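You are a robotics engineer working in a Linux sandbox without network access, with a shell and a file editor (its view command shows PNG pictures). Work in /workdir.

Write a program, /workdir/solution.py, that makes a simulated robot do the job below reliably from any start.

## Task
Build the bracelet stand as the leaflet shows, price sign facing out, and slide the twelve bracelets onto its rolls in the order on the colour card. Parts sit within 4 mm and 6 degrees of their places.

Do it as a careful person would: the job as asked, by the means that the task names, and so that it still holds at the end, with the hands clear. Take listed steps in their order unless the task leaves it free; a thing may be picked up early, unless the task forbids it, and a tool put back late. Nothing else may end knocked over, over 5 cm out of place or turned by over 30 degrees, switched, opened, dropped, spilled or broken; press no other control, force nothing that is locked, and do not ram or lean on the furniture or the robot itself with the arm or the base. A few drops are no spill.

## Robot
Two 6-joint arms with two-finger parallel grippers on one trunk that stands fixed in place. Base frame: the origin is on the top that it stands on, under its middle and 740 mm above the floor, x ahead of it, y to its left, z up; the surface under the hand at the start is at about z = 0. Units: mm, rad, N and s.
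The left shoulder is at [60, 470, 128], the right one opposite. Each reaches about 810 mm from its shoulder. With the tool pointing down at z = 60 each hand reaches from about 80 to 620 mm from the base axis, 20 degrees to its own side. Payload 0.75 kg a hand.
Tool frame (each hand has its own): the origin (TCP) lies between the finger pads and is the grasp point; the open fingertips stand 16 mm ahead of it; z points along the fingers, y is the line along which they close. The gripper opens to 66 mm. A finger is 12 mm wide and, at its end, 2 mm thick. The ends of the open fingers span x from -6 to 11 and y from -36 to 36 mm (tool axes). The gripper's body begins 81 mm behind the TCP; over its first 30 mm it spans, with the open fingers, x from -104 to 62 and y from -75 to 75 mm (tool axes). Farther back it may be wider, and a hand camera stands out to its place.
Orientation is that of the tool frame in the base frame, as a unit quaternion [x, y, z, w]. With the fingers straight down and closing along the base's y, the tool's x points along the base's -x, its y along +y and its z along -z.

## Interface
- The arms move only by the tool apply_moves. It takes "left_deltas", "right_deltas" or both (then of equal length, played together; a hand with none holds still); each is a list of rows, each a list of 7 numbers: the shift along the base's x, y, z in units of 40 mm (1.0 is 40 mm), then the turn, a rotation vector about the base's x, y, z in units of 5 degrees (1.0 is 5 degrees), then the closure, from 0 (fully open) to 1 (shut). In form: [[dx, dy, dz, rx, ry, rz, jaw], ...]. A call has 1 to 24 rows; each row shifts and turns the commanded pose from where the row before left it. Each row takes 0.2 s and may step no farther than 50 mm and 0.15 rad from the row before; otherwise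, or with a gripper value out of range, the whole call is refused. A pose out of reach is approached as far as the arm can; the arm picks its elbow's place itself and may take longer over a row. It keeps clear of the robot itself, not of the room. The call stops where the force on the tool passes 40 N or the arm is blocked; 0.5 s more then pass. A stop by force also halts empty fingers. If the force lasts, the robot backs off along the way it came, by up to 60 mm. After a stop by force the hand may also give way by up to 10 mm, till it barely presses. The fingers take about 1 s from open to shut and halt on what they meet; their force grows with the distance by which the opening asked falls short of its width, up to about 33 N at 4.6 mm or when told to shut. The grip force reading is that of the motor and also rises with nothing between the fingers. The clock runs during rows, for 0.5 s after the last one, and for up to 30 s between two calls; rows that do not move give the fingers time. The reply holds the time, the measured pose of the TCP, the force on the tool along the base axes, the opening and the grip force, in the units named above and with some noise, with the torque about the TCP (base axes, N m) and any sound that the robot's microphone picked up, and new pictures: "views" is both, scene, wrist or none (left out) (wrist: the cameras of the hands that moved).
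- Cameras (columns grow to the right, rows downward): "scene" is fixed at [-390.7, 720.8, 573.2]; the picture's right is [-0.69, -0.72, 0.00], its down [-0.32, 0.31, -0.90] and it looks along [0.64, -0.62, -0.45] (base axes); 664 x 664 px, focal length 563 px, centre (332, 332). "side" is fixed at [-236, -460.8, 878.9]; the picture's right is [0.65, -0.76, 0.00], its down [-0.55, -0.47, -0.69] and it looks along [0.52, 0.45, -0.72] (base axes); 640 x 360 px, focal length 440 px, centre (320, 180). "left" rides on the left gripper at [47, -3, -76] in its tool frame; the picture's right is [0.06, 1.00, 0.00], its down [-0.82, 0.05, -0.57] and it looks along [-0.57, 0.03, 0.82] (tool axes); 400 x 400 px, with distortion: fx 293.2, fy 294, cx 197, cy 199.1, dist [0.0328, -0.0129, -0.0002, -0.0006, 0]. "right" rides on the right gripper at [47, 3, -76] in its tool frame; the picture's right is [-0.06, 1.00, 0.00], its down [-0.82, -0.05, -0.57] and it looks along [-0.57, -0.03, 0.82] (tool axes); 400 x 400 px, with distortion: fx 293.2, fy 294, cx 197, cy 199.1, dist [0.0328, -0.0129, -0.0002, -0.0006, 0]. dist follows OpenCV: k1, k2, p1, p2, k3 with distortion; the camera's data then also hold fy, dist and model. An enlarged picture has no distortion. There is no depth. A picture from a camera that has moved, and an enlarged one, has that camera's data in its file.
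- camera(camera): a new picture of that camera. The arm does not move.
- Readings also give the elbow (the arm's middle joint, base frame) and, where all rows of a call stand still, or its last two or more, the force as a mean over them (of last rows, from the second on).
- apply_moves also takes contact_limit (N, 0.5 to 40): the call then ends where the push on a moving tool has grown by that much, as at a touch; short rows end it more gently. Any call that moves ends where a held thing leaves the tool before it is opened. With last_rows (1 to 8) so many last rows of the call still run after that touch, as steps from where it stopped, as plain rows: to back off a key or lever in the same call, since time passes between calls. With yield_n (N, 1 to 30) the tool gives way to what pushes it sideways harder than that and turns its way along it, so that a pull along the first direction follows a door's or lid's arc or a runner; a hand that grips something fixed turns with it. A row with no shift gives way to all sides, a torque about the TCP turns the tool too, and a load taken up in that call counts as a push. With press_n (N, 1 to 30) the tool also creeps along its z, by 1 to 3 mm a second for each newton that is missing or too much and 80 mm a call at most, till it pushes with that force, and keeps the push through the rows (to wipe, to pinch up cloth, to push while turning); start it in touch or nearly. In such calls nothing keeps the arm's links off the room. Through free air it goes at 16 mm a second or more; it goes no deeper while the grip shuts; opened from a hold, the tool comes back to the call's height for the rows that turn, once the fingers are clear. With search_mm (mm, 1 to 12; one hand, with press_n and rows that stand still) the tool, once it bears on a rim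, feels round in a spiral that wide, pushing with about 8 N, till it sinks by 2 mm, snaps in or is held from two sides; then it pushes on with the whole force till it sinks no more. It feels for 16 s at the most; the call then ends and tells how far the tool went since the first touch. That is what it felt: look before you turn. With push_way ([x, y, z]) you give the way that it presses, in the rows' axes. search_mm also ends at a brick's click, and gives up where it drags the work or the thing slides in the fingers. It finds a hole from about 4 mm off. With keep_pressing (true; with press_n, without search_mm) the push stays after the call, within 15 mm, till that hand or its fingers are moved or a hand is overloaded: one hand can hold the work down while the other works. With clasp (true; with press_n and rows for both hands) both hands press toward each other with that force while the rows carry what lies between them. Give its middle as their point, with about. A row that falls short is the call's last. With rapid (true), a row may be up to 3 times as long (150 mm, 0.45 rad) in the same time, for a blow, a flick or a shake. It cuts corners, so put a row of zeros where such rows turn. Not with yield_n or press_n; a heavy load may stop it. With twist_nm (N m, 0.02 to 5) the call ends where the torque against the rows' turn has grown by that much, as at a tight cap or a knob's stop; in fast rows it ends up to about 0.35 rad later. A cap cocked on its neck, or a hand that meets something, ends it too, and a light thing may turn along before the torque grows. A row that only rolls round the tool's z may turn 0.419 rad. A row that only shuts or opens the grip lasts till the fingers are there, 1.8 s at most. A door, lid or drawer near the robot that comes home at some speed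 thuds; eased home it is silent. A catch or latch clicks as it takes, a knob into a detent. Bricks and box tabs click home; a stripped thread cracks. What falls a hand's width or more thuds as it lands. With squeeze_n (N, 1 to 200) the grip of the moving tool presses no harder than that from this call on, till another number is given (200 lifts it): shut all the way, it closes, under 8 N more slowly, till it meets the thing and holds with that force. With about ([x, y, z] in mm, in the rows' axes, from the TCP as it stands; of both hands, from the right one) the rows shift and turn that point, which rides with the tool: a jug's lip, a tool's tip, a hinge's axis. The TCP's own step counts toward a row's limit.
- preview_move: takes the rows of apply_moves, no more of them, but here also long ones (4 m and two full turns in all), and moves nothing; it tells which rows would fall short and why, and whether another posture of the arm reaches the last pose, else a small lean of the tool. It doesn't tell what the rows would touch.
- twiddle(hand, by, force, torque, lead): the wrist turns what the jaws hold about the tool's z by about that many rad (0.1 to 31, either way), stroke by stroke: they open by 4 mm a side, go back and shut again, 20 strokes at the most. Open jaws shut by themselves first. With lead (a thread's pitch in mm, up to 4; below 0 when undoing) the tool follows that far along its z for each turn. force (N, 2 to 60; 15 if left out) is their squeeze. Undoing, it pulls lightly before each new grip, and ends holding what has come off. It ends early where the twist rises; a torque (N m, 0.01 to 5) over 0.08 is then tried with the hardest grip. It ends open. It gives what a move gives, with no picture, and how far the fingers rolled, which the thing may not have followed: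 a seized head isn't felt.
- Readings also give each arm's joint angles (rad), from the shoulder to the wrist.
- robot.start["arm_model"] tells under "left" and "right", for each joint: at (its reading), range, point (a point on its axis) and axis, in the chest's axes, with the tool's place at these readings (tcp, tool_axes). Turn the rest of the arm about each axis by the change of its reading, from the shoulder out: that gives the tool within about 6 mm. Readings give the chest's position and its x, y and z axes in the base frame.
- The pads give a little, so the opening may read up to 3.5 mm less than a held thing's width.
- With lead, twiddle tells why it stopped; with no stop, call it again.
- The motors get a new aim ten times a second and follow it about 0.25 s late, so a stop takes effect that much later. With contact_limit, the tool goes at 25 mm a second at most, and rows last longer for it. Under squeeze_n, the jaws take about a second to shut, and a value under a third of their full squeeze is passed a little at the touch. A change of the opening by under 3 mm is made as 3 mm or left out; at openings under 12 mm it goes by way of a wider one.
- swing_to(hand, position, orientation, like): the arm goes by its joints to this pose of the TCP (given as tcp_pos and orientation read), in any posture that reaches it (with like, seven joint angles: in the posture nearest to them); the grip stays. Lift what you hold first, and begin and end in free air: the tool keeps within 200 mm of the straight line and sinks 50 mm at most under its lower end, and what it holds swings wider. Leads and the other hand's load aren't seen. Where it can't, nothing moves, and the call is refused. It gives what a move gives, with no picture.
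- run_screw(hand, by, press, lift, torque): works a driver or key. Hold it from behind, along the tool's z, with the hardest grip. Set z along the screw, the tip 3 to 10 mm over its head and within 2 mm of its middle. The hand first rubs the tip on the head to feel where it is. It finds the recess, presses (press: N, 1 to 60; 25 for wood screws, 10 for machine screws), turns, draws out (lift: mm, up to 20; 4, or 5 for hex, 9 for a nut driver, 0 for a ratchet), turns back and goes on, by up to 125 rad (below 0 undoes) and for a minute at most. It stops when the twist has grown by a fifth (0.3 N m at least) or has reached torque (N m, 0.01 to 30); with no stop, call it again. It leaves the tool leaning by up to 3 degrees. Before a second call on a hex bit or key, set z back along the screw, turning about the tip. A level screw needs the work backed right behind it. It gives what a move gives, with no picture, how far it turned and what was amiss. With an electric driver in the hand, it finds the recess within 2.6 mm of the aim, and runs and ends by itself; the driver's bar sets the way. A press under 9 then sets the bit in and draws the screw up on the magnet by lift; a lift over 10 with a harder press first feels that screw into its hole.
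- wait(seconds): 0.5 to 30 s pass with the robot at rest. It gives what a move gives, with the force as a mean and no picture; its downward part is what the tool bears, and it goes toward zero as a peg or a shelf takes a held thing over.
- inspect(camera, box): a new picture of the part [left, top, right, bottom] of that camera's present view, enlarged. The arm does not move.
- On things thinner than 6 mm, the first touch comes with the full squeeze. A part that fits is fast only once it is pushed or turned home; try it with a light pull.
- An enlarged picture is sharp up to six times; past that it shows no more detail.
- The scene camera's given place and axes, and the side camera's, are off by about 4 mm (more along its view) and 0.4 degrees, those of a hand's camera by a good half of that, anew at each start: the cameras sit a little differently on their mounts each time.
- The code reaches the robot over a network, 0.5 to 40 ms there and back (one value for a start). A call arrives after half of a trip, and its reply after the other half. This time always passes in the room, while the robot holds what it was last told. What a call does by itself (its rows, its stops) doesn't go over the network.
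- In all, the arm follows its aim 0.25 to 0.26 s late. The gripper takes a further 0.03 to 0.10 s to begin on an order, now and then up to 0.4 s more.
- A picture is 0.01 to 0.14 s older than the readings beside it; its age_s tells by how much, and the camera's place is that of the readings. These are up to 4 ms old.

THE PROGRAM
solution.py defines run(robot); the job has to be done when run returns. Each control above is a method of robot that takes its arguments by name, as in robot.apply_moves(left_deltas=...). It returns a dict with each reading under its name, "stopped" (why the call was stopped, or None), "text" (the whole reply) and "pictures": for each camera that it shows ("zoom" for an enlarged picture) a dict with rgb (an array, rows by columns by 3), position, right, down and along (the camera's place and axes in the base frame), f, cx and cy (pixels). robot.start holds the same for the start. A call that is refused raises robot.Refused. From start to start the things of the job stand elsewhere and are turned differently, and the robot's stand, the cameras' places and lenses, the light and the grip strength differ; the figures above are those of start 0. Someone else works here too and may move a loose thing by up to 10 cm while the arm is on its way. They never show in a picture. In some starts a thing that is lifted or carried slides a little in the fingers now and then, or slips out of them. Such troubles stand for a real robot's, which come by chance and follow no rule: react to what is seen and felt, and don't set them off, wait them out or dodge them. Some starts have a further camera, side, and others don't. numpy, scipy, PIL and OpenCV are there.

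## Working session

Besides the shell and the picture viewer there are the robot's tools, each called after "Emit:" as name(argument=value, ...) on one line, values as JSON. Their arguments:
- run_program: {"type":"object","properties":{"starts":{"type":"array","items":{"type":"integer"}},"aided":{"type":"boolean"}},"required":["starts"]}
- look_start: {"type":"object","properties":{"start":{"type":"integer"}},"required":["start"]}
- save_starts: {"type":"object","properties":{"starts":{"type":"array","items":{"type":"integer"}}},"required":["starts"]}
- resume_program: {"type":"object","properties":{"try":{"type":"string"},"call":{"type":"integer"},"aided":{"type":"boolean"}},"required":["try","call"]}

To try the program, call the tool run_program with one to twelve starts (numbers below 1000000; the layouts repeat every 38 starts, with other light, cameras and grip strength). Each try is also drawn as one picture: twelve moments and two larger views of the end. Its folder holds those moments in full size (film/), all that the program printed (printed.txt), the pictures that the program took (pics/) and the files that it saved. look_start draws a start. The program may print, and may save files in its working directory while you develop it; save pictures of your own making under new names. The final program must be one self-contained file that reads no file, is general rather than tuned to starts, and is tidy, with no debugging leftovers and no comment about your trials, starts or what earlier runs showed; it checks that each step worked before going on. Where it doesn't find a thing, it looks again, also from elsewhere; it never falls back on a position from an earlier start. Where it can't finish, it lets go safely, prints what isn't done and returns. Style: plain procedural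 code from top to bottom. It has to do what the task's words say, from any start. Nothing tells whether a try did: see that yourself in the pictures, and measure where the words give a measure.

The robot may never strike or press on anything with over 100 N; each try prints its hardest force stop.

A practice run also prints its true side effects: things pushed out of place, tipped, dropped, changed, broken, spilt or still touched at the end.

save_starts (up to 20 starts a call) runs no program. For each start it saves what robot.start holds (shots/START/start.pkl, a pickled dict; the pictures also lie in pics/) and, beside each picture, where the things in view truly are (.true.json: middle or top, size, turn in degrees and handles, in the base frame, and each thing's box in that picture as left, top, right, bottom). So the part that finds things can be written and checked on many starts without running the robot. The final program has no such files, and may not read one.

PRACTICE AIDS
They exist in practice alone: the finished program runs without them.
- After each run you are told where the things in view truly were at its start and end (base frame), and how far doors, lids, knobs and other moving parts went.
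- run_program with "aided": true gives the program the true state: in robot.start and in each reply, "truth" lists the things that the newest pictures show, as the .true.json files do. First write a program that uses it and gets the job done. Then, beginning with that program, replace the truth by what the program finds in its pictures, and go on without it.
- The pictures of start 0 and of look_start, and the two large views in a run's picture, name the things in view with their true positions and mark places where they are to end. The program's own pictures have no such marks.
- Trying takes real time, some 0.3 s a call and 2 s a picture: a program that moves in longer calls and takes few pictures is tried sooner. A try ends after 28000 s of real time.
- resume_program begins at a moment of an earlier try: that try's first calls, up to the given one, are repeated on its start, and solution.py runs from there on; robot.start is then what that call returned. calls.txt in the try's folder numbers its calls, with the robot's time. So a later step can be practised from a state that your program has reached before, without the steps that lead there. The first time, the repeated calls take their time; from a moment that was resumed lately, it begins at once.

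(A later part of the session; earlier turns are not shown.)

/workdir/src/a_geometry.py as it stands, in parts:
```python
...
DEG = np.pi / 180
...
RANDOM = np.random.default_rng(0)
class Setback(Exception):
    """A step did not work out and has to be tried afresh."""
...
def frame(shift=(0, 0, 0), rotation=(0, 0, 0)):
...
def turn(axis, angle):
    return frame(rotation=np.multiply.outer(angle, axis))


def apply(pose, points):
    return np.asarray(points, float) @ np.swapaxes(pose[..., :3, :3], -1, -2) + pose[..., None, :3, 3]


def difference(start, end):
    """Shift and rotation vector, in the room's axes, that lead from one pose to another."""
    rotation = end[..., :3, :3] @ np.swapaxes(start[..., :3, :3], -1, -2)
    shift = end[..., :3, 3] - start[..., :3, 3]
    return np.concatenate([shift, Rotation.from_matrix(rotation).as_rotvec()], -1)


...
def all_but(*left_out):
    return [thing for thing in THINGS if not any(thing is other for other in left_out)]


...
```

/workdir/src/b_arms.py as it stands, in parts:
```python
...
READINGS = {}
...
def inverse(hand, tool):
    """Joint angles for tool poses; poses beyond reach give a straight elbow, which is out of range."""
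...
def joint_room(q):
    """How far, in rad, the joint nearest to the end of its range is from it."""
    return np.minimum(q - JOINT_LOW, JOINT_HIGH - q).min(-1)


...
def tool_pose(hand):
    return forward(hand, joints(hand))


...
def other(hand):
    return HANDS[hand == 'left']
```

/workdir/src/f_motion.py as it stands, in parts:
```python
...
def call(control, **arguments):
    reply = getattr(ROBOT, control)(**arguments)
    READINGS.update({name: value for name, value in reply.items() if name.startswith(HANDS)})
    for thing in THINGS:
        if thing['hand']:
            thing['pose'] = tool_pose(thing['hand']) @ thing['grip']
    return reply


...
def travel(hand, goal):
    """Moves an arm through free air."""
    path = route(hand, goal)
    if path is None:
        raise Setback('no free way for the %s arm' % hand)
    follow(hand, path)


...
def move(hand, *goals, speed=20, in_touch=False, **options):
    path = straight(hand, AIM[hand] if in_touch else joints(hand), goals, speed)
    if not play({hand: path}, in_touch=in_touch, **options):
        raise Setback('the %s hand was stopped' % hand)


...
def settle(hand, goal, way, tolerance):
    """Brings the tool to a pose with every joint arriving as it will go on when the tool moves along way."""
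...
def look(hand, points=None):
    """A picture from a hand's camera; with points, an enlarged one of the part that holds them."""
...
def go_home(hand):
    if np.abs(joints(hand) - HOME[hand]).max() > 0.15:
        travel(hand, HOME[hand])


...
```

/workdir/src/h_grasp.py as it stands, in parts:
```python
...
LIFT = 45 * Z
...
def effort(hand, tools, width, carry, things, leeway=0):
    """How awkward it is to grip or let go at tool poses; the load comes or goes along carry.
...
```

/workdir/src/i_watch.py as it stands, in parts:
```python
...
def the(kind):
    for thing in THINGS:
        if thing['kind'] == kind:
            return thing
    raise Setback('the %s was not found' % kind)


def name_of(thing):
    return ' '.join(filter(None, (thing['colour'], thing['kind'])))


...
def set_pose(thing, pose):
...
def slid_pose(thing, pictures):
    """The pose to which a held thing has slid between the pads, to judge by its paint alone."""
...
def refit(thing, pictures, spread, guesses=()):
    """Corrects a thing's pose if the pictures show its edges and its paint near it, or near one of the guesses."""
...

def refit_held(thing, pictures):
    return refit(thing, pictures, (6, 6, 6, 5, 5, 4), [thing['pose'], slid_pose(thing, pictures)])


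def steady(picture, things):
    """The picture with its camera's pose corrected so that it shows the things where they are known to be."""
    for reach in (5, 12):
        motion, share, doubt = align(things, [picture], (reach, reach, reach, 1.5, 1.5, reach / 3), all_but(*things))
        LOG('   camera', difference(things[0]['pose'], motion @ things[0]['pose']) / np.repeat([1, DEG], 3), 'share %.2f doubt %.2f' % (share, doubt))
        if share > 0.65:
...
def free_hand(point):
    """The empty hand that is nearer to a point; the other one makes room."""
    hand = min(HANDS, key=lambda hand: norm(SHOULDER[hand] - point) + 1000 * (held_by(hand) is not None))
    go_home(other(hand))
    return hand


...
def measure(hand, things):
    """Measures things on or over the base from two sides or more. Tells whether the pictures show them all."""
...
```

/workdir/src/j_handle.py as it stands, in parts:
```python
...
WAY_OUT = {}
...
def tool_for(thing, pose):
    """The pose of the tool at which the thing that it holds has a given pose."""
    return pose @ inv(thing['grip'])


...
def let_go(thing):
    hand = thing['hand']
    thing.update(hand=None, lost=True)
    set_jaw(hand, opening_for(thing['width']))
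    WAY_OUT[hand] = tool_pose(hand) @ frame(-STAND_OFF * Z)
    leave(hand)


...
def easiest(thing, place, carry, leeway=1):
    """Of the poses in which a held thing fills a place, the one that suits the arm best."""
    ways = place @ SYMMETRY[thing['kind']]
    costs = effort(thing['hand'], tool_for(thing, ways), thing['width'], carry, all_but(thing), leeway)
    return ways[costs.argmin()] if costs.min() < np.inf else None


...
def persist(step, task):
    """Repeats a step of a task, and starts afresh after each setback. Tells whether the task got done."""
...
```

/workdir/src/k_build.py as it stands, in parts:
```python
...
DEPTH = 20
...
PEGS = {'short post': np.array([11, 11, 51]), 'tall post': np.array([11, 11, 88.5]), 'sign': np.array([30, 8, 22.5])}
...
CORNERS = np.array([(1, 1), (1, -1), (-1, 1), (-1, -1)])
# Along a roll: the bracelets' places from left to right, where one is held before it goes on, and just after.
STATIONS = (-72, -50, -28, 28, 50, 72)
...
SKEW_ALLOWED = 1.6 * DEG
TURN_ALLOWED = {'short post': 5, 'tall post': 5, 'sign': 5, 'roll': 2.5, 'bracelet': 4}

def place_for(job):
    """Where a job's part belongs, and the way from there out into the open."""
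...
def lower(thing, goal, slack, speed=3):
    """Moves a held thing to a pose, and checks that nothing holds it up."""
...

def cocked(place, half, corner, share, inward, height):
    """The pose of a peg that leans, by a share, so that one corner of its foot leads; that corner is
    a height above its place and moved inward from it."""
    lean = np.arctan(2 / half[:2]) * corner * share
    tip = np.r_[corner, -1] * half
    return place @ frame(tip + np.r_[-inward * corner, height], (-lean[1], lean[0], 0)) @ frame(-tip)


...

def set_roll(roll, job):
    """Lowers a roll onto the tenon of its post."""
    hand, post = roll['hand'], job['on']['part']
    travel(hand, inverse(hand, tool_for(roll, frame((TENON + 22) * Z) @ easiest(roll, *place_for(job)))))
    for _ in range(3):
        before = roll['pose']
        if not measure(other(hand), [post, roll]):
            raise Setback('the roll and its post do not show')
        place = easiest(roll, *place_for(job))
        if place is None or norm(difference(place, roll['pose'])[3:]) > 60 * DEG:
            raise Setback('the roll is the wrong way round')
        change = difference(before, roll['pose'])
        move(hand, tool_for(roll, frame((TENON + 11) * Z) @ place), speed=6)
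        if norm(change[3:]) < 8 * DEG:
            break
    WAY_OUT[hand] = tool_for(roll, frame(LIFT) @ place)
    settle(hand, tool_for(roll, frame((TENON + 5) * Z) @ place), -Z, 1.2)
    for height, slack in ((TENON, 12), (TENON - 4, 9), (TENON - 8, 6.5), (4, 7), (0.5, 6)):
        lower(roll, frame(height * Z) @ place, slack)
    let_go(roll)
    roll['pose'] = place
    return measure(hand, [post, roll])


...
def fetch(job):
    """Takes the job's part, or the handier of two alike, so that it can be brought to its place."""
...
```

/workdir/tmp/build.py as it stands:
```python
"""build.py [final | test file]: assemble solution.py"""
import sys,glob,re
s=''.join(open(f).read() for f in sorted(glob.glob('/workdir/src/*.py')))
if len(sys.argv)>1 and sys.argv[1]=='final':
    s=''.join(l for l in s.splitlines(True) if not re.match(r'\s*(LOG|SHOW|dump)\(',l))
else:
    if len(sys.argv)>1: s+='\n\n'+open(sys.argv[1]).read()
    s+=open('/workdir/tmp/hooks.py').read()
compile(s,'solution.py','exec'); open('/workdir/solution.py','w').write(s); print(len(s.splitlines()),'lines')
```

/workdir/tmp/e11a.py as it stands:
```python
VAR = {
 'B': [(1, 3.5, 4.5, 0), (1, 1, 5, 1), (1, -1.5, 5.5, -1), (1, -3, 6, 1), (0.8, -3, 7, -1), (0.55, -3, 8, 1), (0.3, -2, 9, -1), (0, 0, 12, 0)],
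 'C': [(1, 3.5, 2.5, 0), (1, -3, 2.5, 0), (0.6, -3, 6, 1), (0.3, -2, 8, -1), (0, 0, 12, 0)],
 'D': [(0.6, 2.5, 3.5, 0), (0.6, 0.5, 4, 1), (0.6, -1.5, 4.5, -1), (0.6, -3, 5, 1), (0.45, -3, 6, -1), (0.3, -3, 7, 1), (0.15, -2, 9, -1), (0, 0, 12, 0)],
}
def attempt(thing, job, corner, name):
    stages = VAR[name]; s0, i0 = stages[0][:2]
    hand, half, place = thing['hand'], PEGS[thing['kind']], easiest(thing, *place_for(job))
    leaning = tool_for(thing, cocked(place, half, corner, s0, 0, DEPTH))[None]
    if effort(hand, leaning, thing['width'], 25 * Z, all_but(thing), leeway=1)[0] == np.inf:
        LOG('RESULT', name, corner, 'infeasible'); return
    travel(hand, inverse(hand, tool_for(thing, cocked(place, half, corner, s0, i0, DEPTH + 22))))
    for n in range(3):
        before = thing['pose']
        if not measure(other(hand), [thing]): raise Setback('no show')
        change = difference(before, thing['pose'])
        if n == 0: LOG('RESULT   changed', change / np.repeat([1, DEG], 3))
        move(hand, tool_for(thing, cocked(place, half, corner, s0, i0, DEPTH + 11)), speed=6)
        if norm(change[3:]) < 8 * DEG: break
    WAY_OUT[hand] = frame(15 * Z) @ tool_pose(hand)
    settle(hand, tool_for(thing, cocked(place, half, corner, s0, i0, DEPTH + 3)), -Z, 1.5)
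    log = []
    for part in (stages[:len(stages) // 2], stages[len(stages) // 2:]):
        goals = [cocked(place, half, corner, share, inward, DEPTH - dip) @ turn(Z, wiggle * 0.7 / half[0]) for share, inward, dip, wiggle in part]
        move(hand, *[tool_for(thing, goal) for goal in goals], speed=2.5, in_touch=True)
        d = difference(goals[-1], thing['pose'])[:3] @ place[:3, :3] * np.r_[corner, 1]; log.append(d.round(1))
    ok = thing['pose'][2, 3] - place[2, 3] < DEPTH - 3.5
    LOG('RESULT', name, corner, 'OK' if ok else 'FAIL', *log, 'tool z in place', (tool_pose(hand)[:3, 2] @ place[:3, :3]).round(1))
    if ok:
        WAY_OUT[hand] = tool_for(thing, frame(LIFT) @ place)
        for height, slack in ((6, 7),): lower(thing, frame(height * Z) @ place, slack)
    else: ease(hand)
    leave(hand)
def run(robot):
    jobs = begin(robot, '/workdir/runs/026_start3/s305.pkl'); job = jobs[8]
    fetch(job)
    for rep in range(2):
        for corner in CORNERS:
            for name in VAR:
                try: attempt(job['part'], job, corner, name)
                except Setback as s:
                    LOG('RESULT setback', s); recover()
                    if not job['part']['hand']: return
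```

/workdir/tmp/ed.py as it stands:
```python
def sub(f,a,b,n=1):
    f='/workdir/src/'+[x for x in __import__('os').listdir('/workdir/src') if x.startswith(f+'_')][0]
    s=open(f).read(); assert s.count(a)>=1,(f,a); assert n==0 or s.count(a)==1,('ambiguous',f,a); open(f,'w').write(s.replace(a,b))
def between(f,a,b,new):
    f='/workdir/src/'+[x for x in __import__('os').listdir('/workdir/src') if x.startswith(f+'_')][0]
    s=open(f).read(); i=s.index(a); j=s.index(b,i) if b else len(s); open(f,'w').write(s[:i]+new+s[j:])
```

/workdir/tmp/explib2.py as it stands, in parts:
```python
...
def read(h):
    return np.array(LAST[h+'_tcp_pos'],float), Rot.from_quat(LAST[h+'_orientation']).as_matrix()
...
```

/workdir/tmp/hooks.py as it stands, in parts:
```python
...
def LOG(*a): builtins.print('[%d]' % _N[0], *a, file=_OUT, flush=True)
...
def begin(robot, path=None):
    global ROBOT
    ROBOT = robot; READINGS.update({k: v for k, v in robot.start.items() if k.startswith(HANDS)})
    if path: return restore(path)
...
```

Emit:
resume_program(try="026_start3", call=305)

```text
start 3: the program ran to its end; ended at 1568 s after 360 calls; force stops 0; side effects: stand post tall is still touched; picture: runs/028_start3/film.png
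truly, at the start (base frame, mm): weighted stand base middle [395.0, 100.0, 15.0], turned -90.0 degrees; short oak post middle [524.0, 347.0, 57.0], turned -101.0 degrees; velvet roll middle [394.0, -233.0, 21.0], turned -90.0 degrees; studded bracelet middle [535.0, 230.0, 10.0], turned -26.0 degrees; studded bracelet middle [183.0, 366.0, 10.0], turned -25.0 degrees; studded bracelet middle [384.0, 475.0, 10.0], turned 30.0 degrees; studded bracelet middle [336.0, -10.0, 10.0], turned 178.0 degrees; studded bracelet middle [315.0, -282.0, 10.0], turned 81.0 degrees; studded bracelet middle [95.0, -113.0, 10.0], turned -16.0 degrees; tall oak post middle [536.0, 409.0, 95.0], turned -101.0 degrees; velvet roll middle [472.0, -171.0, 21.0], turned -91.0 degrees; studded bracelet middle [169.0, 223.0, 10.0], turned 16.0 degrees; studded bracelet middle [426.0, 267.0, 10.0], turned 173.0 degrees; studded bracelet middle [299.0, 543.0, 10.0], turned 168.0 degrees; studded bracelet middle [141.0, -285.0, 10.0], turned -125.0 degrees; studded bracelet middle [194.0, 26.0, 10.0], turned -7.0 degrees
truly, at the end (base frame, mm): weighted stand base middle [395.0, 100.0, 15.0], turned -90.0 degrees; short oak post middle [360.0, 100.0, 61.0], turned -180.0 degrees; velvet roll middle [360.0, 101.0, 116.0], turned -91.0 degrees; studded bracelet middle [535.0, 230.0, 10.0], turned -26.0 degrees; studded bracelet middle [361.0, 151.0, 109.0], turned 89.0 degrees; studded bracelet middle [360.0, 128.0, 109.0], turned 89.0 degrees; studded bracelet middle [360.0, 73.0, 109.0], turned -91.0 degrees; studded bracelet middle [359.0, 51.0, 109.0], turned -90.0 degrees; studded bracelet middle [359.0, 30.0, 109.0], turned -90.0 degrees; tall oak post middle [457.0, 103.0, 136.0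], turned 90.0 degrees; velvet roll middle [472.0, -171.0, 21.0], turned -91.0 degrees; studded bracelet middle [169.0, 223.0, 10.0], turned 16.0 degrees; studded bracelet middle [426.0, 267.0, 10.0], turned 173.0 degrees; studded bracelet middle [299.0, 543.0, 10.0], turned 168.0 degrees; studded bracelet middle [141.0, -285.0, 10.0], turned -125.0 degrees; studded bracelet middle [361.0, 171.0, 109.0], turned 89.0 degrees
```

```bash
cd /workdir; grep -h "RESULT\|Trace\|Error\|real" runs/028*/out.txt | sed 's/RESULT//; s/  */ /g; s/tool z in place//' | awk '/changed/{c=$0; sub(/.*changed/,"",c); next}{print $0, "<-", c}' | cut -c1-150
```

```text
[336] B [1 1] OK [ 0.5 -1.2 1.7] [ 2.3 0.5 -0.3]  [-0.6 -0. -0.8] <-  [ 0.58 0.74 -1.14 0.4 0.13 -0.09]
[353] C [1 1] OK [-1.5 -2.2 -0.1] [ 1.4 0.4 -1.5]  [-0.6 -0. -0.8] <-  [-1.22 1.34 1.94 -0.24 -0.46 -0.44]
[370] D [1 1] OK [ 0. -1.4 -0.1] [ 2.7 -0.4 -2.4]  [-0.6 0. -0.8] <-  [-0.11 -0.59 0.24 0.21 0.33 3.12]
[388] B [ 1 -1] OK [-3.4 -3.5 -0.4] [ 2. 1.9 -0.4]  [-0.6 0. -0.8] <-  [ 1.13 -0.77 1.92 -1.74 -0.69 -0.13]
[403] C [ 1 -1] OK [-3.2 -3.2 0.6] [ 0.2 0.4 -0.8]  [-0.5 0. -0.8] <-  [ 0.53 -0.09 0.63 -1.74 0.6 -0.92]
[421] D [ 1 -1] OK [-4.1 -2.5 1.6] [-0.3 0.4 0.1]  [-0.5 0. -0.8] <-  [ 0.15 0.23 0.28 -0.5 -0.47 -0.19]
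[438] B [-1 1] OK [-2.7 -3.4 1.5] [ 2.6 0.3 -0.4]  [-0.5 -0. -0.8] <-  [-1.55 -1.26 0.05 0.8 -0.05 -0.58]
[455] C [-1 1] OK [-3.1 -3.4 -1.9] [1.7 1.2 0.4]  [-0.6 0. -0.8] <-  [-0.48 -0.28 -0.01 0.21 -1.17 3.95]
[471] D [-1 1] OK [-2.1 -2.4 1.2] [0.7 0.3 2.8]  [-0.5 0. -0.9] <-  [ 1.6 1.42 2.25 -3.52 -0.29 -3.43]
[473] B [-1 -1] infeasible <-  [ 1.6 1.42 2.25 -3.52 -0.29 -3.43]
[473] C [-1 -1] infeasible <-  [ 1.6 1.42 2.25 -3.52 -0.29 -3.43]
[489] D [-1 -1] OK [ 0.1 -3. 0.4] [ 2. -0.3 3. ]  [-0.5 0. -0.9] <-  [ 1.31 -0.93 1.26 0.24 0.13 -0.63]
[507] B [1 1] OK [-0.5 -3. 1.8] [ 2.4 -0.4 -0.3]  [-0.5 0. -0.9] <-  [-1.02 1.16 1.38 -1.42 -0.93 -0.36]
[524] C [1 1] OK [-1.6 -2.9 -0.5] [ 1.5 -0.7 -1.2]  [-0.5 0. -0.9] <-  [-0.05 0.95 2.65 -0.33 0.88 -0.67]
[540] D [1 1] OK [ 0. -0.9 1.7] [2.8 0.5 0.6]  [-0.5 0. -0.9] <-  [-0.96 -1.54 0.03 1.28 0.55 0.61]
[557] B [ 1 -1] OK [-3.6 -4.3 -0.4] [ 1.3 1.3 -2.9]  [-0.5 -0. -0.9] <-  [ 1.4 1.9 0.07 -1.43 -0.02 0.15]
[573] C [ 1 -1] OK [-3.3 -3.4 -0.5] [ 0.4 0.6 -0.5]  [-0.5 -0. -0.9] <-  [-0.54 -0.58 0.74 -0.68 -0.26 0.39]
[589] D [ 1 -1] OK [-3.1 -2.8 -0. ] [ 0.7 1. -1.6]  [-0.5 0. -0.9] <-  [-0.48 0.3 1.25 -0.07 -0.24 1.39]
[605] B [-1 1] OK [-3. -3.9 1.9] [2.4 0.5 1.4]  [-0.5 -0. -0.9] <-  [-1.49 -1.65 -0.27 0.23 0.47 -1.61]
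[624] C [-1 1] OK [-3.1 -3.2 -1.1] [1.8 0.6 1.8]  [-0.5 -0. -0.9] <-  [-0.29 0.6 0.8 0.92 -0.25 -1.04]
[642] D [-1 1] OK [-2.6 -2.1 2. ] [0.5 1.2 1.9]  [-0.5 0. -0.9] <-  [-0.04 0.17 0.76 -0.23 -0.54 2.66]
[644] B [-1 -1] infeasible <-  [-0.04 0.17 0.76 -0.23 -0.54 2.66]
[644] C [-1 -1] infeasible <-  [-0.04 0.17 0.76 -0.23 -0.54 2.66]
[663] D [-1 -1] OK [-1.4 -2.1 -0. ] [0.9 0.7 2.8]  [-0.5 0. -0.9] <-  [ 1.43 -0.52 0.91 -0.46 -0.34 -1.1 ]
[665] real time 697 cpu 27 <-  [ 1.43 -0.52 0.91 -0.46 -0.34 -1.1 ]
```

```bash
cd /workdir; python3 - <<'E'
s=open('tmp/e11.py').read()
s=s.replace("    WAY_OUT[hand] = frame(15 * Z) @ tool_pose(hand)\n","    WAY_OUT[hand] = frame(15 * Z) @ tool_pose(hand)\n    true_place = place; place = place @ frame(noise[:3], (0, 0, noise[3] * DEG * 11 / half[0]))\n")
s=s.replace("def attempt(thing, job, corner, name):","def attempt(thing, job, corner, name, noise):")
s=s.replace("*log, 'tool z in place', (tool_pose(hand)[:3, 2] @ place[:3, :3]).round(1))","*log, 'noise', (noise * np.r_[corner, 1, 1]).round(1)); place = true_place")
s=s.replace("            for name in VAR:","            noise = RANDOM.choice([-1, 1], 4) * RANDOM.uniform(0.5, 1, 4) * (2, 2, 1.5, 3)\n            for name in VAR:").replace("corner, name)\n","corner, name, noise)\n")
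open('tmp/e11.py','w').write(s)
E
sed 's/RUN/026_start7/; s/CALL/302/; s/REPS/3/' tmp/e11.py > tmp/e11a.py; python3 tmp/build.py tmp/e11a.py
cat > tmp/res.sh <<'E'
grep -h "RESULT\|Trace\|Error\|real" /workdir/runs/$1*/out.txt | grep -v "changed\|infeas" | sed 's/RESULT//; s/  */ /g; s/^\[[0-9]*\]//' | cut -c1-150
E
chmod +x tmp/res.sh
```

```text
2052 lines
```

Emit:
resume_program(try="026_start7", call=302)

```text
start 7: the program ran to its end; ended at 1758 s after 439 calls; force stops 0; side effects: stand post tall is still touched; picture: runs/029_start7/film.png
truly, at the start (base frame, mm): weighted stand base middle [372.0, -71.0, 15.0], turned -93.0 degrees; short oak post middle [531.0, 85.0, 57.0], turned -65.0 degrees; velvet roll middle [395.0, -350.0, 21.0], turned -90.0 degrees; studded bracelet middle [399.0, 224.0, 10.0], turned -168.0 degrees; studded bracelet middle [134.0, 119.0, 10.0], turned -63.0 degrees; studded bracelet middle [385.0, 142.0, 10.0], turned 44.0 degrees; studded bracelet middle [460.0, -261.0, 10.0], turned -1.0 degrees; studded bracelet middle [345.0, -505.0, 10.0], turned -179.0 degrees; studded bracelet middle [72.0, -329.0, 10.0], turned -78.0 degrees; tall oak post middle [503.0, 143.0, 95.0], turned -65.0 degrees; velvet roll middle [458.0, -416.0, 21.0], turned 92.0 degrees; studded bracelet middle [170.0, 305.0, 10.0], turned -169.0 degrees; studded bracelet middle [424.0, 60.0, 10.0], turned -112.0 degrees; studded bracelet middle [556.0, -35.0, 10.0], turned 83.0 degrees; studded bracelet middle [250.0, -551.0, 10.0], turned 164.0 degrees; studded bracelet middle [101.0, -187.0, 10.0], turned -60.0 degrees
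truly, at the end (base frame, mm): weighted stand base middle [372.0, -71.0, 15.0], turned -93.0 degrees; short oak post middle [337.0, -68.0, 61.0], turned 177.0 degrees; velvet roll middle [336.0, -68.0, 116.0], turned -93.0 degrees; studded bracelet middle [341.0, 3.0, 109.0], turned 87.0 degrees; studded bracelet middle [134.0, 119.0, 10.0], turned -63.0 degrees; studded bracelet middle [338.0, -40.0, 109.0], turned 87.0 degrees; studded bracelet middle [335.0, -97.0, 109.0], turned -93.0 degrees; studded bracelet middle [334.0, -118.0, 109.0], turned -93.0 degrees; studded bracelet middle [332.0, -140.0, 109.0], turned -93.0 degrees; tall oak post middle [435.0, -73.0, 141.0], turned 177.0 degrees; velvet roll middle [458.0, -416.0, 21.0], turned 92.0 degrees; studded bracelet middle [170.0, 305.0, 10.0], turned -169.0 degrees; studded bracelet middle [424.0, 60.0, 10.0], turned -112.0 degrees; studded bracelet middle [556.0, -35.0, 10.0], turned 83.0 degrees; studded bracelet middle [250.0, -551.0, 10.0], turned 164.0 degrees; studded bracelet middle [101.0, -187.0, 10.0], turned -60.0 degrees
```

```bash
cd /workdir; tmp/res.sh 029
```

```text
 B [1 1] FAIL [-2.4 0.8 7.1] [ 1.8 5.6 13.6] noise [-1.8 1.9 -1.3 -2.5]
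 C [1 1] FAIL [-2.8 -0.9 0.6] [ 1.7 4.3 14.2] noise [-1.8 1.9 -1.3 -2.5]
 D [1 1] OK [-4.2 -2.3 5.4] [1.1 2.5 0.7] noise [-1.8 1.9 -1.3 -2.5]
 D [ 1 -1] OK [ 1.1 -2.9 4.3] [ 1. -1.5 2.2] noise [-1.2 1.4 1.2 2.2]
 B [-1 -1] OK [-3.3 -3.3 1.9] [1.4 0.3 3.5] noise [ 1.2 -1.3 -0.8 -1.9]
 C [-1 -1] FAIL [-3.2 -2.9 1.1] [ 1.3 -1.8 12.5] noise [ 1.2 -1.3 -0.8 -1.9]
 D [-1 -1] OK [-2.1 -4.4 4.2] [-0.2 -0.3 -2.7] noise [ 1.2 -1.3 -0.8 -1.9]
 B [1 1] FAIL [-4.5 -5.5 1.8] [-1.1 -1.8 11.1] noise [ 1.8 -1.3 1.4 -3. ]
 C [1 1] FAIL [-2. -2.5 -0.6] [0.9 0.6 8.8] noise [ 1.8 -1.3 1.4 -3. ]
 D [1 1] FAIL [-2.6 -1. 2.5] [0.6 3. 9.9] noise [ 1.8 -1.3 1.4 -3. ]
 D [ 1 -1] OK [-1. -1.3 4.5] [0.6 0.3 0.2] noise [-1.3 1.7 -1.5 -1.5]
 setback the left arm cannot reach
 B [-1 -1] OK [-0.2 -0.5 5.6] [2.1 0.4 6.2] noise [-1.9 1.6 1. 2.7]
 C [-1 -1] FAIL [0.8 0.6 2.2] [ 1.2 -0.2 10.3] noise [-1.9 1.6 1. 2.7]
 D [-1 -1] FAIL [-2.7 -3. 5.9] [ 1.9 1.9 13.1] noise [-1.9 1.6 1. 2.7]
 B [1 1] OK [-2.2 -1.7 1.1] [0. 0.8 3.2] noise [ 1.5 1.5 -1.3 1.7]
 C [1 1] OK [-5.9 -4.3 0.8] [-0.1 1.6 6.5] noise [ 1.5 1.5 -1.3 1.7]
 D [1 1] OK [-5.4 -3.3 3.3] [-0.9 -1.6 3.7] noise [ 1.5 1.5 -1.3 1.7]
 B [ 1 -1] OK [-4.2 1.8 4.2] [-3.1 2.1 0.7] noise [ 1.4 -1.7 -0.9 -1.6]
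 C [ 1 -1] OK [-3.8 1.3 2. ] [-1.9 4.1 0.7] noise [ 1.4 -1.7 -0.9 -1.6]
 D [ 1 -1] OK [-4.4 -1. 4.1] [-3. 0.1 2.5] noise [ 1.4 -1.7 -0.9 -1.6]
 B [-1 -1] OK [-2.5 -2. -0.8] [ 3.2 1.9 -3.2] noise [-1.5 -1.3 1.1 -1.6]
 C [-1 -1] OK [-4.1 -2.2 -1.9] [ 2.9 4.3 -3. ] noise [-1.5 -1.3 1.1 -1.6]
 D [-1 -1] OK [-0.9 -2. -0.3] [ 2.6 -0.6 -2.2] noise [-1.5 -1.3 1.1 -1.6]
 real time 684 cpu 38
```

```bash
cd /workdir/tmp; cat > ed4.py <<'E'
from ed import *
sub('i','''def refit_held(thing, pictures):
    return refit(thing, pictures, (6, 6, 6, 5, 5, 4), [thing['pose'], slid_pose(thing, pictures)])
''','''def refit_held(thing, pictures):
    """Refits a held thing. A post is too slim to show its heading well, but its faces lie flat on the pads."""
    shown = refit(thing, pictures, (6, 6, 6, 5, 5, 4), [thing['pose'], slid_pose(thing, pictures)])
    if 'post' in thing['kind']:
        closing = thing['grip'][1, :2]
        LOG('   squared', ((np.arctan2(closing[1], closing[0]) + np.pi / 4) % (np.pi / 2) - np.pi / 4) / DEG)
        set_pose(thing, thing['pose'] @ turn(Z, (np.arctan2(closing[1], closing[0]) + np.pi / 4) % (np.pi / 2) - np.pi / 4))
    return shown
''')
E
python3 ed4.py; python3 - <<'E'
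import re
s=open('/workdir/tmp/e11.py').read()
s=s.replace(" 'C': [(1, 3.5, 2.5, 0), (1, -3, 2.5, 0), (0.6, -3, 6, 1), (0.3, -2, 8, -1), (0, 0, 12, 0)],\n"," 'E': [(0.7, 2.5, 3.5, 0), (0.7, 0.5, 4, 1), (0.7, -1.5, 4.5, -1), (0.7, -3, 5, 1.4), (0.6, -4, 5.5, -1.4), (0.45, -4, 6.5, 1.4), (0.3, -3, 7.5, -1.4), (0.15, -2, 9, 1), (0, 0, 12, 0)],\n")
s=re.sub(r" 'B': .*\n","",s)
s=s.replace("(2, 2, 1.5, 3)","(2, 2, 1.5, 1.5)")
open('/workdir/tmp/e11.py','w').write(s)
E
cd ..; sed 's/RUN/026_start7/; s/CALL/302/; s/REPS/4/' tmp/e11.py > tmp/e11a.py; python3 tmp/build.py tmp/e11a.py
```

```text
2057 lines
```

Emit:
resume_program(try="026_start7", call=302)

```text
start 7: the program ran to its end; ended at 1157 s after 202 calls; force stops 0; side effects: stand post tall is still touched; picture: runs/030_start7/film.png
truly, at the start (base frame, mm): weighted stand base middle [372.0, -71.0, 15.0], turned -93.0 degrees; short oak post middle [531.0, 85.0, 57.0], turned -65.0 degrees; velvet roll middle [395.0, -350.0, 21.0], turned -90.0 degrees; studded bracelet middle [399.0, 224.0, 10.0], turned -168.0 degrees; studded bracelet middle [134.0, 119.0, 10.0], turned -63.0 degrees; studded bracelet middle [385.0, 142.0, 10.0], turned 44.0 degrees; studded bracelet middle [460.0, -261.0, 10.0], turned -1.0 degrees; studded bracelet middle [345.0, -505.0, 10.0], turned -179.0 degrees; studded bracelet middle [72.0, -329.0, 10.0], turned -78.0 degrees; tall oak post middle [503.0, 143.0, 95.0], turned -65.0 degrees; velvet roll middle [458.0, -416.0, 21.0], turned 92.0 degrees; studded bracelet middle [170.0, 305.0, 10.0], turned -169.0 degrees; studded bracelet middle [424.0, 60.0, 10.0], turned -112.0 degrees; studded bracelet middle [556.0, -35.0, 10.0], turned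 83.0 degrees; studded bracelet middle [250.0, -551.0, 10.0], turned 164.0 degrees; studded bracelet middle [101.0, -187.0, 10.0], turned -60.0 degrees
truly, at the end (base frame, mm): weighted stand base middle [372.0, -71.0, 15.0], turned -93.0 degrees; short oak post middle [337.0, -68.0, 61.0], turned 177.0 degrees; velvet roll middle [336.0, -68.0, 116.0], turned -93.0 degrees; studded bracelet middle [341.0, 3.0, 109.0], turned 87.0 degrees; studded bracelet middle [134.0, 119.0, 10.0], turned -63.0 degrees; studded bracelet middle [338.0, -40.0, 109.0], turned 87.0 degrees; studded bracelet middle [335.0, -97.0, 109.0], turned -93.0 degrees; studded bracelet middle [334.0, -118.0, 109.0], turned -93.0 degrees; studded bracelet middle [332.0, -140.0, 109.0], turned -93.0 degrees; tall oak post middle [437.0, -71.0, 139.0], turned 176.0 degrees; velvet roll middle [458.0, -416.0, 21.0], turned 92.0 degrees; studded bracelet middle [170.0, 305.0, 10.0], turned -169.0 degrees; studded bracelet middle [424.0, 60.0, 10.0], turned -112.0 degrees; studded bracelet middle [556.0, -35.0, 10.0], turned 83.0 degrees; studded bracelet middle [250.0, -551.0, 10.0], turned 164.0 degrees; studded bracelet middle [101.0, -187.0, 10.0], turned -60.0 degrees
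^^^^^^^^^^^^^^^^^^^^^^^^^^^^^^^^^
  File "solution.py", line 1955, in attempt
    leaning = tool_for(thing, cocked(place, half, corner, s0, 0, DEPTH))[None]
                              ~~~~~~^^^^^^^^^^^^^^^^^^^^^^^^^^^^^^^^^^^
  File "solution.py", line 1536, in cocked
    return place @ frame(tip + np.r_[-inward * corner, height], (-lean[1], lean[0], 0)) @ frame(-tip)
           ~~~~~~^~~~~~~~~~~~~~~~~~~~~~~~~~~~~~~~~~~~~~~~~~~~~~~~~~~~~~~~~~~~~~~~~~~~~~
ValueError: matmul: Input operand 0 does not have enough dimensions (has 0, gufunc core with signature (n?,k),(k,m?)->(n?,m?) requires 1)
```

```bash
cd /workdir; tmp/res.sh 030; grep squared runs/030*/out.txt | awk '{printf "%.1f ", $3}'
```

```text
 setback the left arm cannot reach
 E [ 1 -1] OK [-4.6 3.6 0.7] [-1.8 5.4 2.6] noise [ 1.4 1.8 -0.9 -1.5]
 D [ 1 -1] OK [-3. 0.8 4.9] [-1.6 2.9 1.2] noise [ 1.4 1.8 -0.9 -1.5]
 E [-1 -1] OK [-2.1 -2.1 1. ] [ 1.5 0.7 -1.7] noise [-1.2 1.7 -1.4 1.4]
 D [-1 -1] OK [-1.9 -3.8 4.7] [2.5 0.1 4.1] noise [-1.2 1.7 -1.4 1.4]
 E [ 1 -1] OK [-1.7 -0.3 2.1] [ 1.4 -0.7 -1.1] noise [-1.7 -1.8 -0.8 1.2]
 D [ 1 -1] OK [-2.3 -1.6 2.2] [ 0.9 -1.3 2.2] noise [-1.7 -1.8 -0.8 1.2]
 E [-1 -1] OK [-2.9 -4.5 -0.7] [ 0.5 0.7 -4.8] noise [-1.2 -1.2 -1.4 1. ]
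 D [-1 -1] OK [-2.7 -1.3 3.3] [2.1 2.9 4. ] noise [-1.2 -1.2 -1.4 1. ]
 E [ 1 -1] OK [-2.2 -1.3 4.7] [-0.3 -3. 6.8] noise [-1.3 -1.8 -1.2 1.2]
 Traceback (most recent call last):
ValueError: matmul: Input operand 0 does not have enough dimensions (has 0, gufunc core with signature (n?,k),(k,m?)->(n?,m?) requires 1)
 real time 226 cpu 16
1.8 2.1 -0.9 -0.3 1.4 1.1 2.2 0.9 1.3 1.1 
```

```bash
cd /workdir/tmp; cat > ed5.py <<'E'
from ed import *
between('k','def cocked(','def set_roll(','''def cocked(place, half, corner, height, share=1, inward=2.5, wiggle=0):
    """The pose of a peg that leans, by a share, so that one corner of its foot leads. That corner is
    a height above the socket's rim and moved inward from the socket's corner; wiggle twists the foot by some mm."""
    lean = np.arctan(1.4 / half[:2]) * corner * share
    tip = np.r_[corner, -1] * half
    return (place @ frame(tip + np.r_[-inward * corner, DEPTH + height], (-lean[1], lean[0], 0)) @ frame(-tip)
            @ turn(Z, wiggle / half[0]))


def set_peg(thing, job):
    """Dips one corner of a post or the sign into its socket, wiggles it into the socket's corner and rights it."""
    hand, half, place = thing['hand'], PEGS[thing['kind']], easiest(thing, *place_for(job))
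    leaning = tool_for(thing, np.array([cocked(place, half, corner, 0) for corner in CORNERS]))
    costs = effort(hand, leaning, thing['width'], 25 * Z, all_but(thing), leeway=1).clip(max=99) - joint_room(inverse(hand, leaning))
    corner = CORNERS[np.argmin(costs + 2 * (np.arange(4) != RANDOM.integers(4)) * (job['tries'] > 1))]

    def tool_at(*stage):
        return tool_for(thing, cocked(place, half, corner, *stage))

    travel(hand, inverse(hand, tool_at(22)))
    for _ in range(3):
        before = thing['pose']
        if not measure(other(hand), [thing]):
            raise Setback('the %s does not show in the hand' % name_of(thing))
        turned = norm(difference(before, thing['pose'])[3:])
        if turned > 60 * DEG:
            raise Setback('the %s is the wrong way round' % name_of(thing))
        move(hand, tool_at(11), speed=6)
        if turned < 8 * DEG:
            break
    WAY_OUT[hand] = frame(15 * Z) @ tool_pose(hand)
    settle(hand, tool_at(3), -Z, 1.5)
    move(hand, *[tool_at(*stage) for stage in DIPS], speed=2.5, in_touch=True)
    LOG('   dip', difference(place, thing['pose']) / np.repeat([1, DEG], 3), READINGS[hand + '_ft_force'])
    if thing['pose'][2, 3] - place[2, 3] > DEPTH - 3.5:
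        raise Setback('the %s does not go in' % name_of(thing))
    WAY_OUT[hand] = tool_for(thing, frame(LIFT) @ place)
    for height, slack in ((6, 7), (1, 6)):
        lower(thing, frame(height * Z) @ place, slack)
    let_go(thing)
    thing['pose'] = place
    return measure(hand, [thing])


''')
sub('k','''# Along a roll:''','''# The stages by which a peg is worked into its socket, as cocked takes them.
DIPS = [(-3.5, 1, 2.5, 0), (-4, 1, 0.5, 0.7), (-4.5, 1, -1.5, -0.7), (-5, 1, -3, 0.9), (-5.5, 0.8, -3.5, -0.9),
        (-6.5, 0.6, -3.5, 0.9), (-8.5, 0.3, -2.5, -0.7), (-12, 0, 0, 0)]
# Along a roll:''')
sub('k',"{'short post': 5, 'tall post': 5,","{'short post': 8, 'tall post': 8,")
sub('f','''    reply = getattr(ROBOT, control)(**arguments)
''','''    try:
        reply = getattr(ROBOT, control)(**arguments)
    except ROBOT.Refused as refusal:
        raise Setback('a call was refused: %s' % refusal)
''')
E
python3 ed5.py; grep "== sign" ../runs/026_start{1,7,4}/out.txt; cat > e9.py <<'E'
def run(robot):
    jobs = begin(robot, '/workdir/runs/026_start1/s605.pkl'); job = jobs[-1]
    for k in range(8):
        LOG('== sign', k); job.update(tries=k % 2, regripped=0)
        persist(advance, job)
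        job['part']['fitted'] = False
        if k < 7: fetch(job)
E
cd ..; python3 tmp/build.py tmp/e9.py
```

```text
../runs/026_start1/out.txt:[605] == sign 
../runs/026_start7/out.txt:[631] == sign 
../runs/026_start4/out.txt:[625] == sign 
2028 lines
```

Emit:
resume_program(try="026_start1", call=605)

```text
start 1: the program ran to its end; ended at 1973 s after 296 calls; force stops 0; side effects: none; picture: runs/031_start1/film.png
truly, at the start (base frame, mm): weighted stand base middle [384.0, 30.0, 15.0], turned -89.0 degrees; short oak post middle [521.0, 232.0, 57.0], turned -92.0 degrees; velvet roll middle [377.0, -312.0, 21.0], turned -95.0 degrees; studded bracelet middle [417.0, 399.0, 10.0], turned 58.0 degrees; studded bracelet middle [549.0, 119.0, 10.0], turned -60.0 degrees; studded bracelet middle [180.0, -29.0, 10.0], turned -18.0 degrees; studded bracelet middle [378.0, -113.0, 10.0], turned 8.0 degrees; studded bracelet middle [168.0, -184.0, 10.0], turned -128.0 degrees; studded bracelet middle [590.0, -29.0, 10.0], turned -44.0 degrees; tall oak post middle [523.0, 296.0, 95.0], turned -92.0 degrees; velvet roll middle [478.0, -222.0, 21.0], turned 89.0 degrees; studded bracelet middle [99.0, 287.0, 10.0], turned 47.0 degrees; studded bracelet middle [197.0, 313.0, 10.0], turned -144.0 degrees; studded bracelet middle [166.0, 148.0, 10.0], turned -95.0 degrees; studded bracelet middle [290.0, -325.0, 32.0], turned -90.0 degrees; studded bracelet middle [125.0, -301.0, 10.0], turned -146.0 degrees
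truly, at the end (base frame, mm): weighted stand base middle [384.0, 30.0, 15.0], turned -89.0 degrees; short oak post middle [349.0, 30.0, 61.0], turned -179.0 degrees; velvet roll middle [349.0, 30.0, 116.0], turned 91.0 degrees; studded bracelet middle [348.0, 104.0, 109.0], turned 91.0 degrees; studded bracelet middle [348.0, 84.0, 109.0], turned 91.0 degrees; studded bracelet middle [348.0, 56.0, 109.0], turned 90.0 degrees; studded bracelet middle [349.0, 2.0, 109.0], turned -87.0 degrees; studded bracelet middle [350.0, -18.0, 109.0], turned -87.0 degrees; studded bracelet middle [350.0, -41.0, 109.0], turned -85.0 degrees; tall oak post middle [448.0, 31.0, 99.0], turned -89.0 degrees; velvet roll middle [448.0, 31.0, 191.0], turned 91.0 degrees; studded bracelet middle [447.0, 102.0, 184.0], turned 90.0 degrees; studded bracelet middle [447.0, 80.0, 184.0], turned 90.0 degrees; studded bracelet middle [448.0, 58.0, 184.0], turned 91.0 degrees; studded bracelet middle [449.0, 2.0, 184.0], turned -89.0 degrees; studded bracelet middle [449.0, -18.0, 184.0], turned -89.0 degrees
```

```bash
cd /workdir; grep -h "==\|dip\|PRINT\|off by\|real\|Error\|at grasp" runs/031*/out.txt | cut -c1-100 | awk '{$1=""; printf "%s |", $0; if (/off by/) print ""}' | sed 's/  */ /g'
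```

```text
 == sign 0 | at grasp [ 0.61 -0.38 -0.14] dislike 0.1111111111111111 | dip [ 0.97 0.07 8.4 0.16 -0.35 -0.17] [2.1, -1.4, -0.5] | off by 0.8 mm 2.3 deg |
 at grasp [-0.95 0.42 0.32] dislike 0.2222222222222222 | == sign 1 | dip [ 3.32 0.43 10.2 0.06 -0.23 -0.02] [2.3, -3.5, 0.5] | off by 1.0 mm 2.6 deg |
 at grasp [1.57 1. 0.43] dislike 0.2222222222222222 | == sign 2 | dip [ 0.36 0.68 8.47 0.06 0.11 -0.28] [-0.8, -0.6, 0.2] | off by 1.4 mm 2.2 deg |
 at grasp [0.89 0.38 1.58] dislike 0.2222222222222222 | == sign 3 | dip [ 2.7 0.78 9.69 -0.14 -0.36 0.02] [1.7, -5.3, 0.0] | off by 1.1 mm 2.3 deg |
 at grasp [-0.77 0.81 -0.13] dislike 0.2222222222222222 | == sign 4 | dip [ 0.4 0.72 9.29 -0.03 -0.15 -0.26] [2.2, -3.2, -0.2] | off by 0.5 mm 2.3 deg |
 at grasp [-0.3 -1.93 0.25] dislike 0.2222222222222222 | == sign 5 | dip [ 1.12 1.41 7.23 0.16 0.02 -0.24] [-0.5, 1.3, -1.4] | off by 0.7 mm 2.1 deg |
 at grasp [1.31 0.01 0.78] dislike 0.2222222222222222 | == sign 6 | dip [ 0.61 0.12 10.25 -0.24 -0.13 0.09] [-1.5, 3.4, -1.0] | off by 1.1 mm 1.6 deg |
 at grasp [-0.28 0.95 -1.33] dislike 0.2222222222222222 | == sign 7 | dip [ 0.86 -0.04 6.55 0.64 0.06 -0.18] [0.8, -1.5, -0.7] | off by 0.6 mm 1.9 deg |
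 real time 730 cpu 29 |
```

```bash
cd /workdir; awk '/== .* -28/{f=1} /== tall/{f=0} f' runs/026_start1/out.txt | grep "==\|hung\|off by\|PRINT\|refit.*brace\|camera" | cut -c1-120 | sed 's/  */ /g' | awk '/== orange/{f=1} /== green/{f=0} /== teal/{f=1} /== purple/{f=0} f' | grep -v "^\[2[0-9][0-9]\] refit \(red\|green\|purple\|yellow\)"; ls runs/026_start1/*.jpg | sed -n 8,45p | xargs -n1 basename | tr '\n' ' '
```

```text
[215] == orange bracelet -50
[219] refit orange bracelet [-0.71 0.23 0.91 -0.16 -0.36 0.02] share 0.83 paint 0.90 doubt 0.81
[221] refit orange bracelet [-0.01 0.78 1.94 0.17 0.31 -0. ] share 0.85 paint 0.90 doubt 0.42
[229] camera [ 1.17 -1.05 3.45 0.12 0. -0.1 ] share 0.86 doubt 0.39
[229] refit orange bracelet [-2.14 2.01 -1.67 -0.24 -0.02 0.15] share 0.92 paint 0.89 doubt 0.15
[233] camera [ 1.16 -0.2 2.49 -0.91 0.13 0.1 ] share 0.86 doubt 0.29
[233] refit orange bracelet [ 0.28 -1.64 0.13 1.84 0.06 -0.31] share 0.80 paint 0.65 doubt 0.22
[235] camera [ 1.02 -0.33 2.7 -0.68 0.1 0.05] share 0.86 doubt 0.30
[235] refit orange bracelet [ 0.04 0.1 -0.91 0.25 0.01 0.11] share 0.77 paint 0.72 doubt 0.23
[236] hung [ 0.34 -0.1 -3.54]
[239] camera [ 0.86 -2.87 3.56 0.98 0.15 -0.22] share 0.80 doubt 0.29
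[239] refit orange bracelet [ 0.18 0.76 -5.49 0.83 0.02 0.16] share 0.72 paint 0.84 doubt 0.65
[239] off by 1.8 mm 0.9 deg
[264] == teal bracelet -72
[268] refit teal bracelet [ 2.16 -1.45 -0.12 -0.06 -0.23 0.01] share 0.78 paint 0.87 doubt 0.73
[270] refit teal bracelet [ 0.19 0.4 1.84 0.1 -0.02 0.01] share 0.85 paint 0.94 doubt 0.39
[278] camera [ 1.68 -2.09 4.26 0.33 -0.06 -0.39] share 0.81 doubt 0.48
[278] refit teal bracelet [-1. 3.88 -4.44 -1.16 -0.02 0.41] share 0.93 paint 0.93 doubt 0.16
[282] camera [ 1.03 -0.51 3.88 -0.56 0.06 -0.08] share 0.79 doubt 0.25
[282] refit teal bracelet [ 1.16 -1.82 1.56 1.1 0.02 -0.38] share 0.85 paint 0.92 doubt 0.17
[283] hung [ 0.21 -0.4 -4.24]
[286] camera [ 1.47 -1.25 4.31 0.13 -0.1 -0.21] share 0.92 doubt 0.31
[286] refit teal bracelet [ 0.24 -0.21 -1.9 -1.01 -0.03 -1.11] share 0.85 paint 0.86 doubt 0.46
[286] off by 0.6 mm 1.3 deg
[493] == teal bracelet 50
[497] refit teal bracelet [-1.62 2.23 -1.82 -0.12 -0.28 -0. ] share 0.90 paint 0.93 doubt 0.78
[499] refit teal bracelet [ 2.66 -1.3 0.17 -0.71 -0.17 -0.03] share 0.92 paint 0.91 doubt 0.30
[507] camera [-0.6 2.93 1.36 -0.72 -0.5 -0.79] share 0.74 doubt 0.75
[507] refit teal bracelet [ 2.48 -3.65 -2.88 0.46 0. 0.05] share 0.79 paint 0.91 doubt 0.15
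[511] camera [-1.55 -0.98 2.45 -0.16 -1.3 -0.37] share 0.82 doubt 0.27
[511] refit teal bracelet [-0.38 3.35 0.33 -0.3 -0. 0.67] share 0.95 paint 0.76 doubt 0.14
[513] camera [-1.62 -0.56 2.65 -0.22 -1.16 -0.59] share 0.86 doubt 0.22
[513] refit teal bracelet [ 0.25 -0.31 -0.2 -0.01 -0. 0.08] share 0.86 paint 0.83 doubt 0.20
[514] hung [ 0.06 0.06 -4.04]
[517] camera [-1.92 -0.94 2.52 -0.26 -1.15 -0.67] share 0.94 doubt 0.45
[517] refit teal bracelet [ 0.22 0.27 -0.1 0.33 0.01 0.83] share 0.93 paint 0.94 doubt 0.47
[517] off by 0.4 mm 1.0 deg
[517] == red bracelet -72
[520] refit red bracelet [ 0. -0.04 -0.84 -0.17 0.28 -0.07] share 0.95 paint 0.89 doubt 0.77
[522] refit red bracelet [ 2.65 1.83 0.79 0.34 -0.73 0.07] share 0.90 paint 0.77 doubt 0.32
[530] camera [-1.48 -2.45 4.68 0.03 -0.46 0.37] share 0.82 doubt 0.77
[530] refit red bracelet [ 3.35 -2.2 -5.62 -0.63 -0.01 -0.38] share 0.75 paint 0.82 doubt 0.19
[534] camera [-1.34 -3.94 3.42 -0.12 -0.84 -1.36] share 0.65 doubt 0.41
[534] refit red bracelet [-2.99 2.15 2. -0.2 -0.01 0.66] share 0.78 paint 0.85 doubt 0.18
[535] hung [-0.19 1.35 -2.85]
[536] hung [-0.19 -0.28 -3.71]
[539] camera [ 0.8 -12.24 1.14 0.68 0.29 -1.21] share 0.71 doubt 0.87
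[539] refit red bracelet [-4.16 4.61 1.25 -0.48 -0.01 1.74] share 0.78 paint 0.74 doubt 0.38
[539] PRINT Looking for the red bracelet
[541] refit red bracelet [-2.8 -2.95 4.3 0.85 0.04 2.1 ] share 0.86 paint 0.80 doubt 1.12
[541] refit red bracelet [ -2.49 -10.63 4.5 0.75 0.03 2.23] share 0.85 paint 0.68 doubt 1.13
[541] refit red bracelet [-4.23 -2.5 2.29 -1.25 -0.02 -0.28] share 0.51 paint 0.27 doubt 0.89
[543] camera [-1.66 -1.52 3.88 -0.24 -0.29 -0.06] share 0.98 doubt 0.53
[547] camera [ 2.98 0.77 2.59 -0.26 -0.7 0.45] share 0.96 doubt 0.62
[547] refit red bracelet [ 1.15 -2.14 -4.22 -1.5 0.12 -9.17] share 0.78 paint 0.73 doubt 0.22
[549] off by 5.4 mm 7.1 deg
[552] refit red bracelet [ 0.64 -0.34 4.29 0.87 0. 7.06] share 0.69 paint 0.67 doubt 0.48
[561] camera [ 1.12 0.88 1.64 -0.06 -0.96 -0.67] share 0.99 doubt 0.36
[564] camera [ 4.38 0.95 -4.66 1.39 0.34 0.34] share 0.90 doubt 0.64
[567] camera [-0.87 -3.14 2.86 -0.48 -0.43 -0.56] share 0.87 doubt 0.63
[567] refit red bracelet [ 0.08 3.88 -2.31 -0.48 -0.02 1.04] share 0.78 paint 0.71 doubt 0.20
[571] camera [-0.13 -3.33 2.33 -0.35 -0.38 -0.3 ] share 0.78 doubt 0.35
[571] refit red bracelet [ 0.19 0.02 -0.12 0.06 0. -0.19] share 0.86 paint 0.61 doubt 0.18
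[572] hung [-1.94 0.08 -4.82]
[575] camera [ 0.12 -5.83 0.53 -0.68 -0.52 -1.23] share 0.74 doubt 0.70
[575] refit red bracelet [-1.77 0.35 2.73 0.21 0.01 0.7 ] share 0.74 paint 0.77 doubt 0.47
[575] off by 2.5 mm 1.3 deg
[575] == orange bracelet 72
[578] refit orange bracelet [-0.48 -0.27 -0.03 -0.1 -0.02 -0.03] share 0.90 paint 0.98 doubt 0.65
[581] refit orange bracelet [-0.25 -1.84 0.38 0.44 -0.04 0.02] share 0.97 paint 0.92 doubt 0.37
[590] camera [-2.25 -1.1 2.43 0.19 -0.05 -0.32] share 0.97 doubt 0.43
[593] camera [ 0.87 2.66 1.07 0.08 -0.64 0.37] share 0.95 doubt 0.59
[596] camera [-2.1 0.29 2.44 -0.06 -0.66 -0.28] share 0.93 doubt 0.48
[596] refit orange bracelet [ 1.92 -2.42 -1.14 1.1 0.02 0.43] share 0.95 paint 0.69 doubt 0.15
[600] camera [-1.03 0.09 1.8 -0.03 -0.54 -0.38] share 0.88 doubt 0.21
[600] refit orange bracelet [-1.2 1.59 -0.83 -1.59 -0.03 0.61] share 0.73 paint 0.54 doubt 0.18
[601] hung [-0.89 1.25 -1.97]
[602] hung [-1.06 0.04 -3.27]
[605] camera [-1.74 0.05 2.05 0.1 -0.49 -0.28] share 0.93 doubt 0.38
[605] refit orange bracelet [ 0.96 -0.7 -4.87 1.06 0.03 0.48] share 0.91 paint 0.51 doubt 0.38
[605] off by 2.5 mm 1.3 deg
[605] == sign 
[626] camera [-0.22 0.12 1.96 -0.09 -0.56 -0.35] share 0.96 doubt 0.37
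[629] camera [ 2.32 -1.25 0. -0.52 -0.34 -0.54] share 0.91 doubt 0.43
[645] camera [ 0.95 1.43 1.26 -0.13 -0.45 0.19] share 0.96 doubt 0.28
[648] camera [-1.18 -0.98 3.87 -0.26 -0.23 -0.01] share 0.87 doubt 0.55
[649] off by 0.9 mm 2.0 deg
[649] PRINT The stand is built.
v008_locate.jpg v009_locate.jpg v010_locate.jpg v011_take.jpg v012_measure.jpg v013_measure.jpg v014_measure.jpg v015_measure.jpg v016_locate.jpg v017_take.jpg v018_bracelet.jpg v019_bracelet.jpg v020_bracelet.jpg v021_bracelet.jpg v022_take.jpg v023_measure.jpg v024_measure.jpg v025_bracelet.jpg v026_bracelet.jpg v027_bracelet.jpg v028_bracelet.jpg v029_locate.jpg v030_take.jpg v031_bracelet.jpg v032_bracelet.jpg v033_bracelet.jpg v034_bracelet.jpg v035_locate.jpg v036_take.jpg v037_bracelet.jpg v038_bracelet.jpg v039_bracelet.jpg v040_bracelet.jpg v041_locate.jpg v042_take.jpg v043_bracelet.jpg v044_bracelet.jpg v045_bracelet.jpg 
```

```bash
cd /workdir; cat > tmp/e12.py <<'E'
def tell(rings):
    base = the('base')['pose']; T = [t for t in TRUTH.get('now', []) if 'base' in t['name']]
    LOG('MEASURED', [(r['colour'], apply(inv(base), [r['pose'][:3, 3]])[0].round(1).tolist()) for r in rings])
    if T:
        B = frame(T[0]['centre']) @ turn(Z, T[0]['yaw'] * DEG)
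        P = [(t['name'][-4:], apply(inv(B), [t['centre']])[0]) for t in TRUTH['now']]
        LOG('   TRUE', [(n, p.round(1).tolist()) for n, p in P if abs(p[0]) < 100 and abs(p[1]) < 100 and p[2] > 50])
def run(robot):
    jobs = begin(robot, '/workdir/runs/026_start1/s239.pkl')
    rings = [j['part'] for j in jobs[2:5]]
    look('left'); tell(rings)
    for hand in ('left', 'right'):
        go_home(other(hand)); measure(hand, rings); tell(rings)
    for job in jobs[5:8]:
        LOG('==', name_of(job), job.get('station', ''))
        persist(advance, job); rings.append(job['part']); tell(rings)
        measure(free_hand(job['part']['pose'][:3, 3]), rings); tell(rings)
E
python3 tmp/build.py tmp/e12.py
```

```text
2038 lines
```

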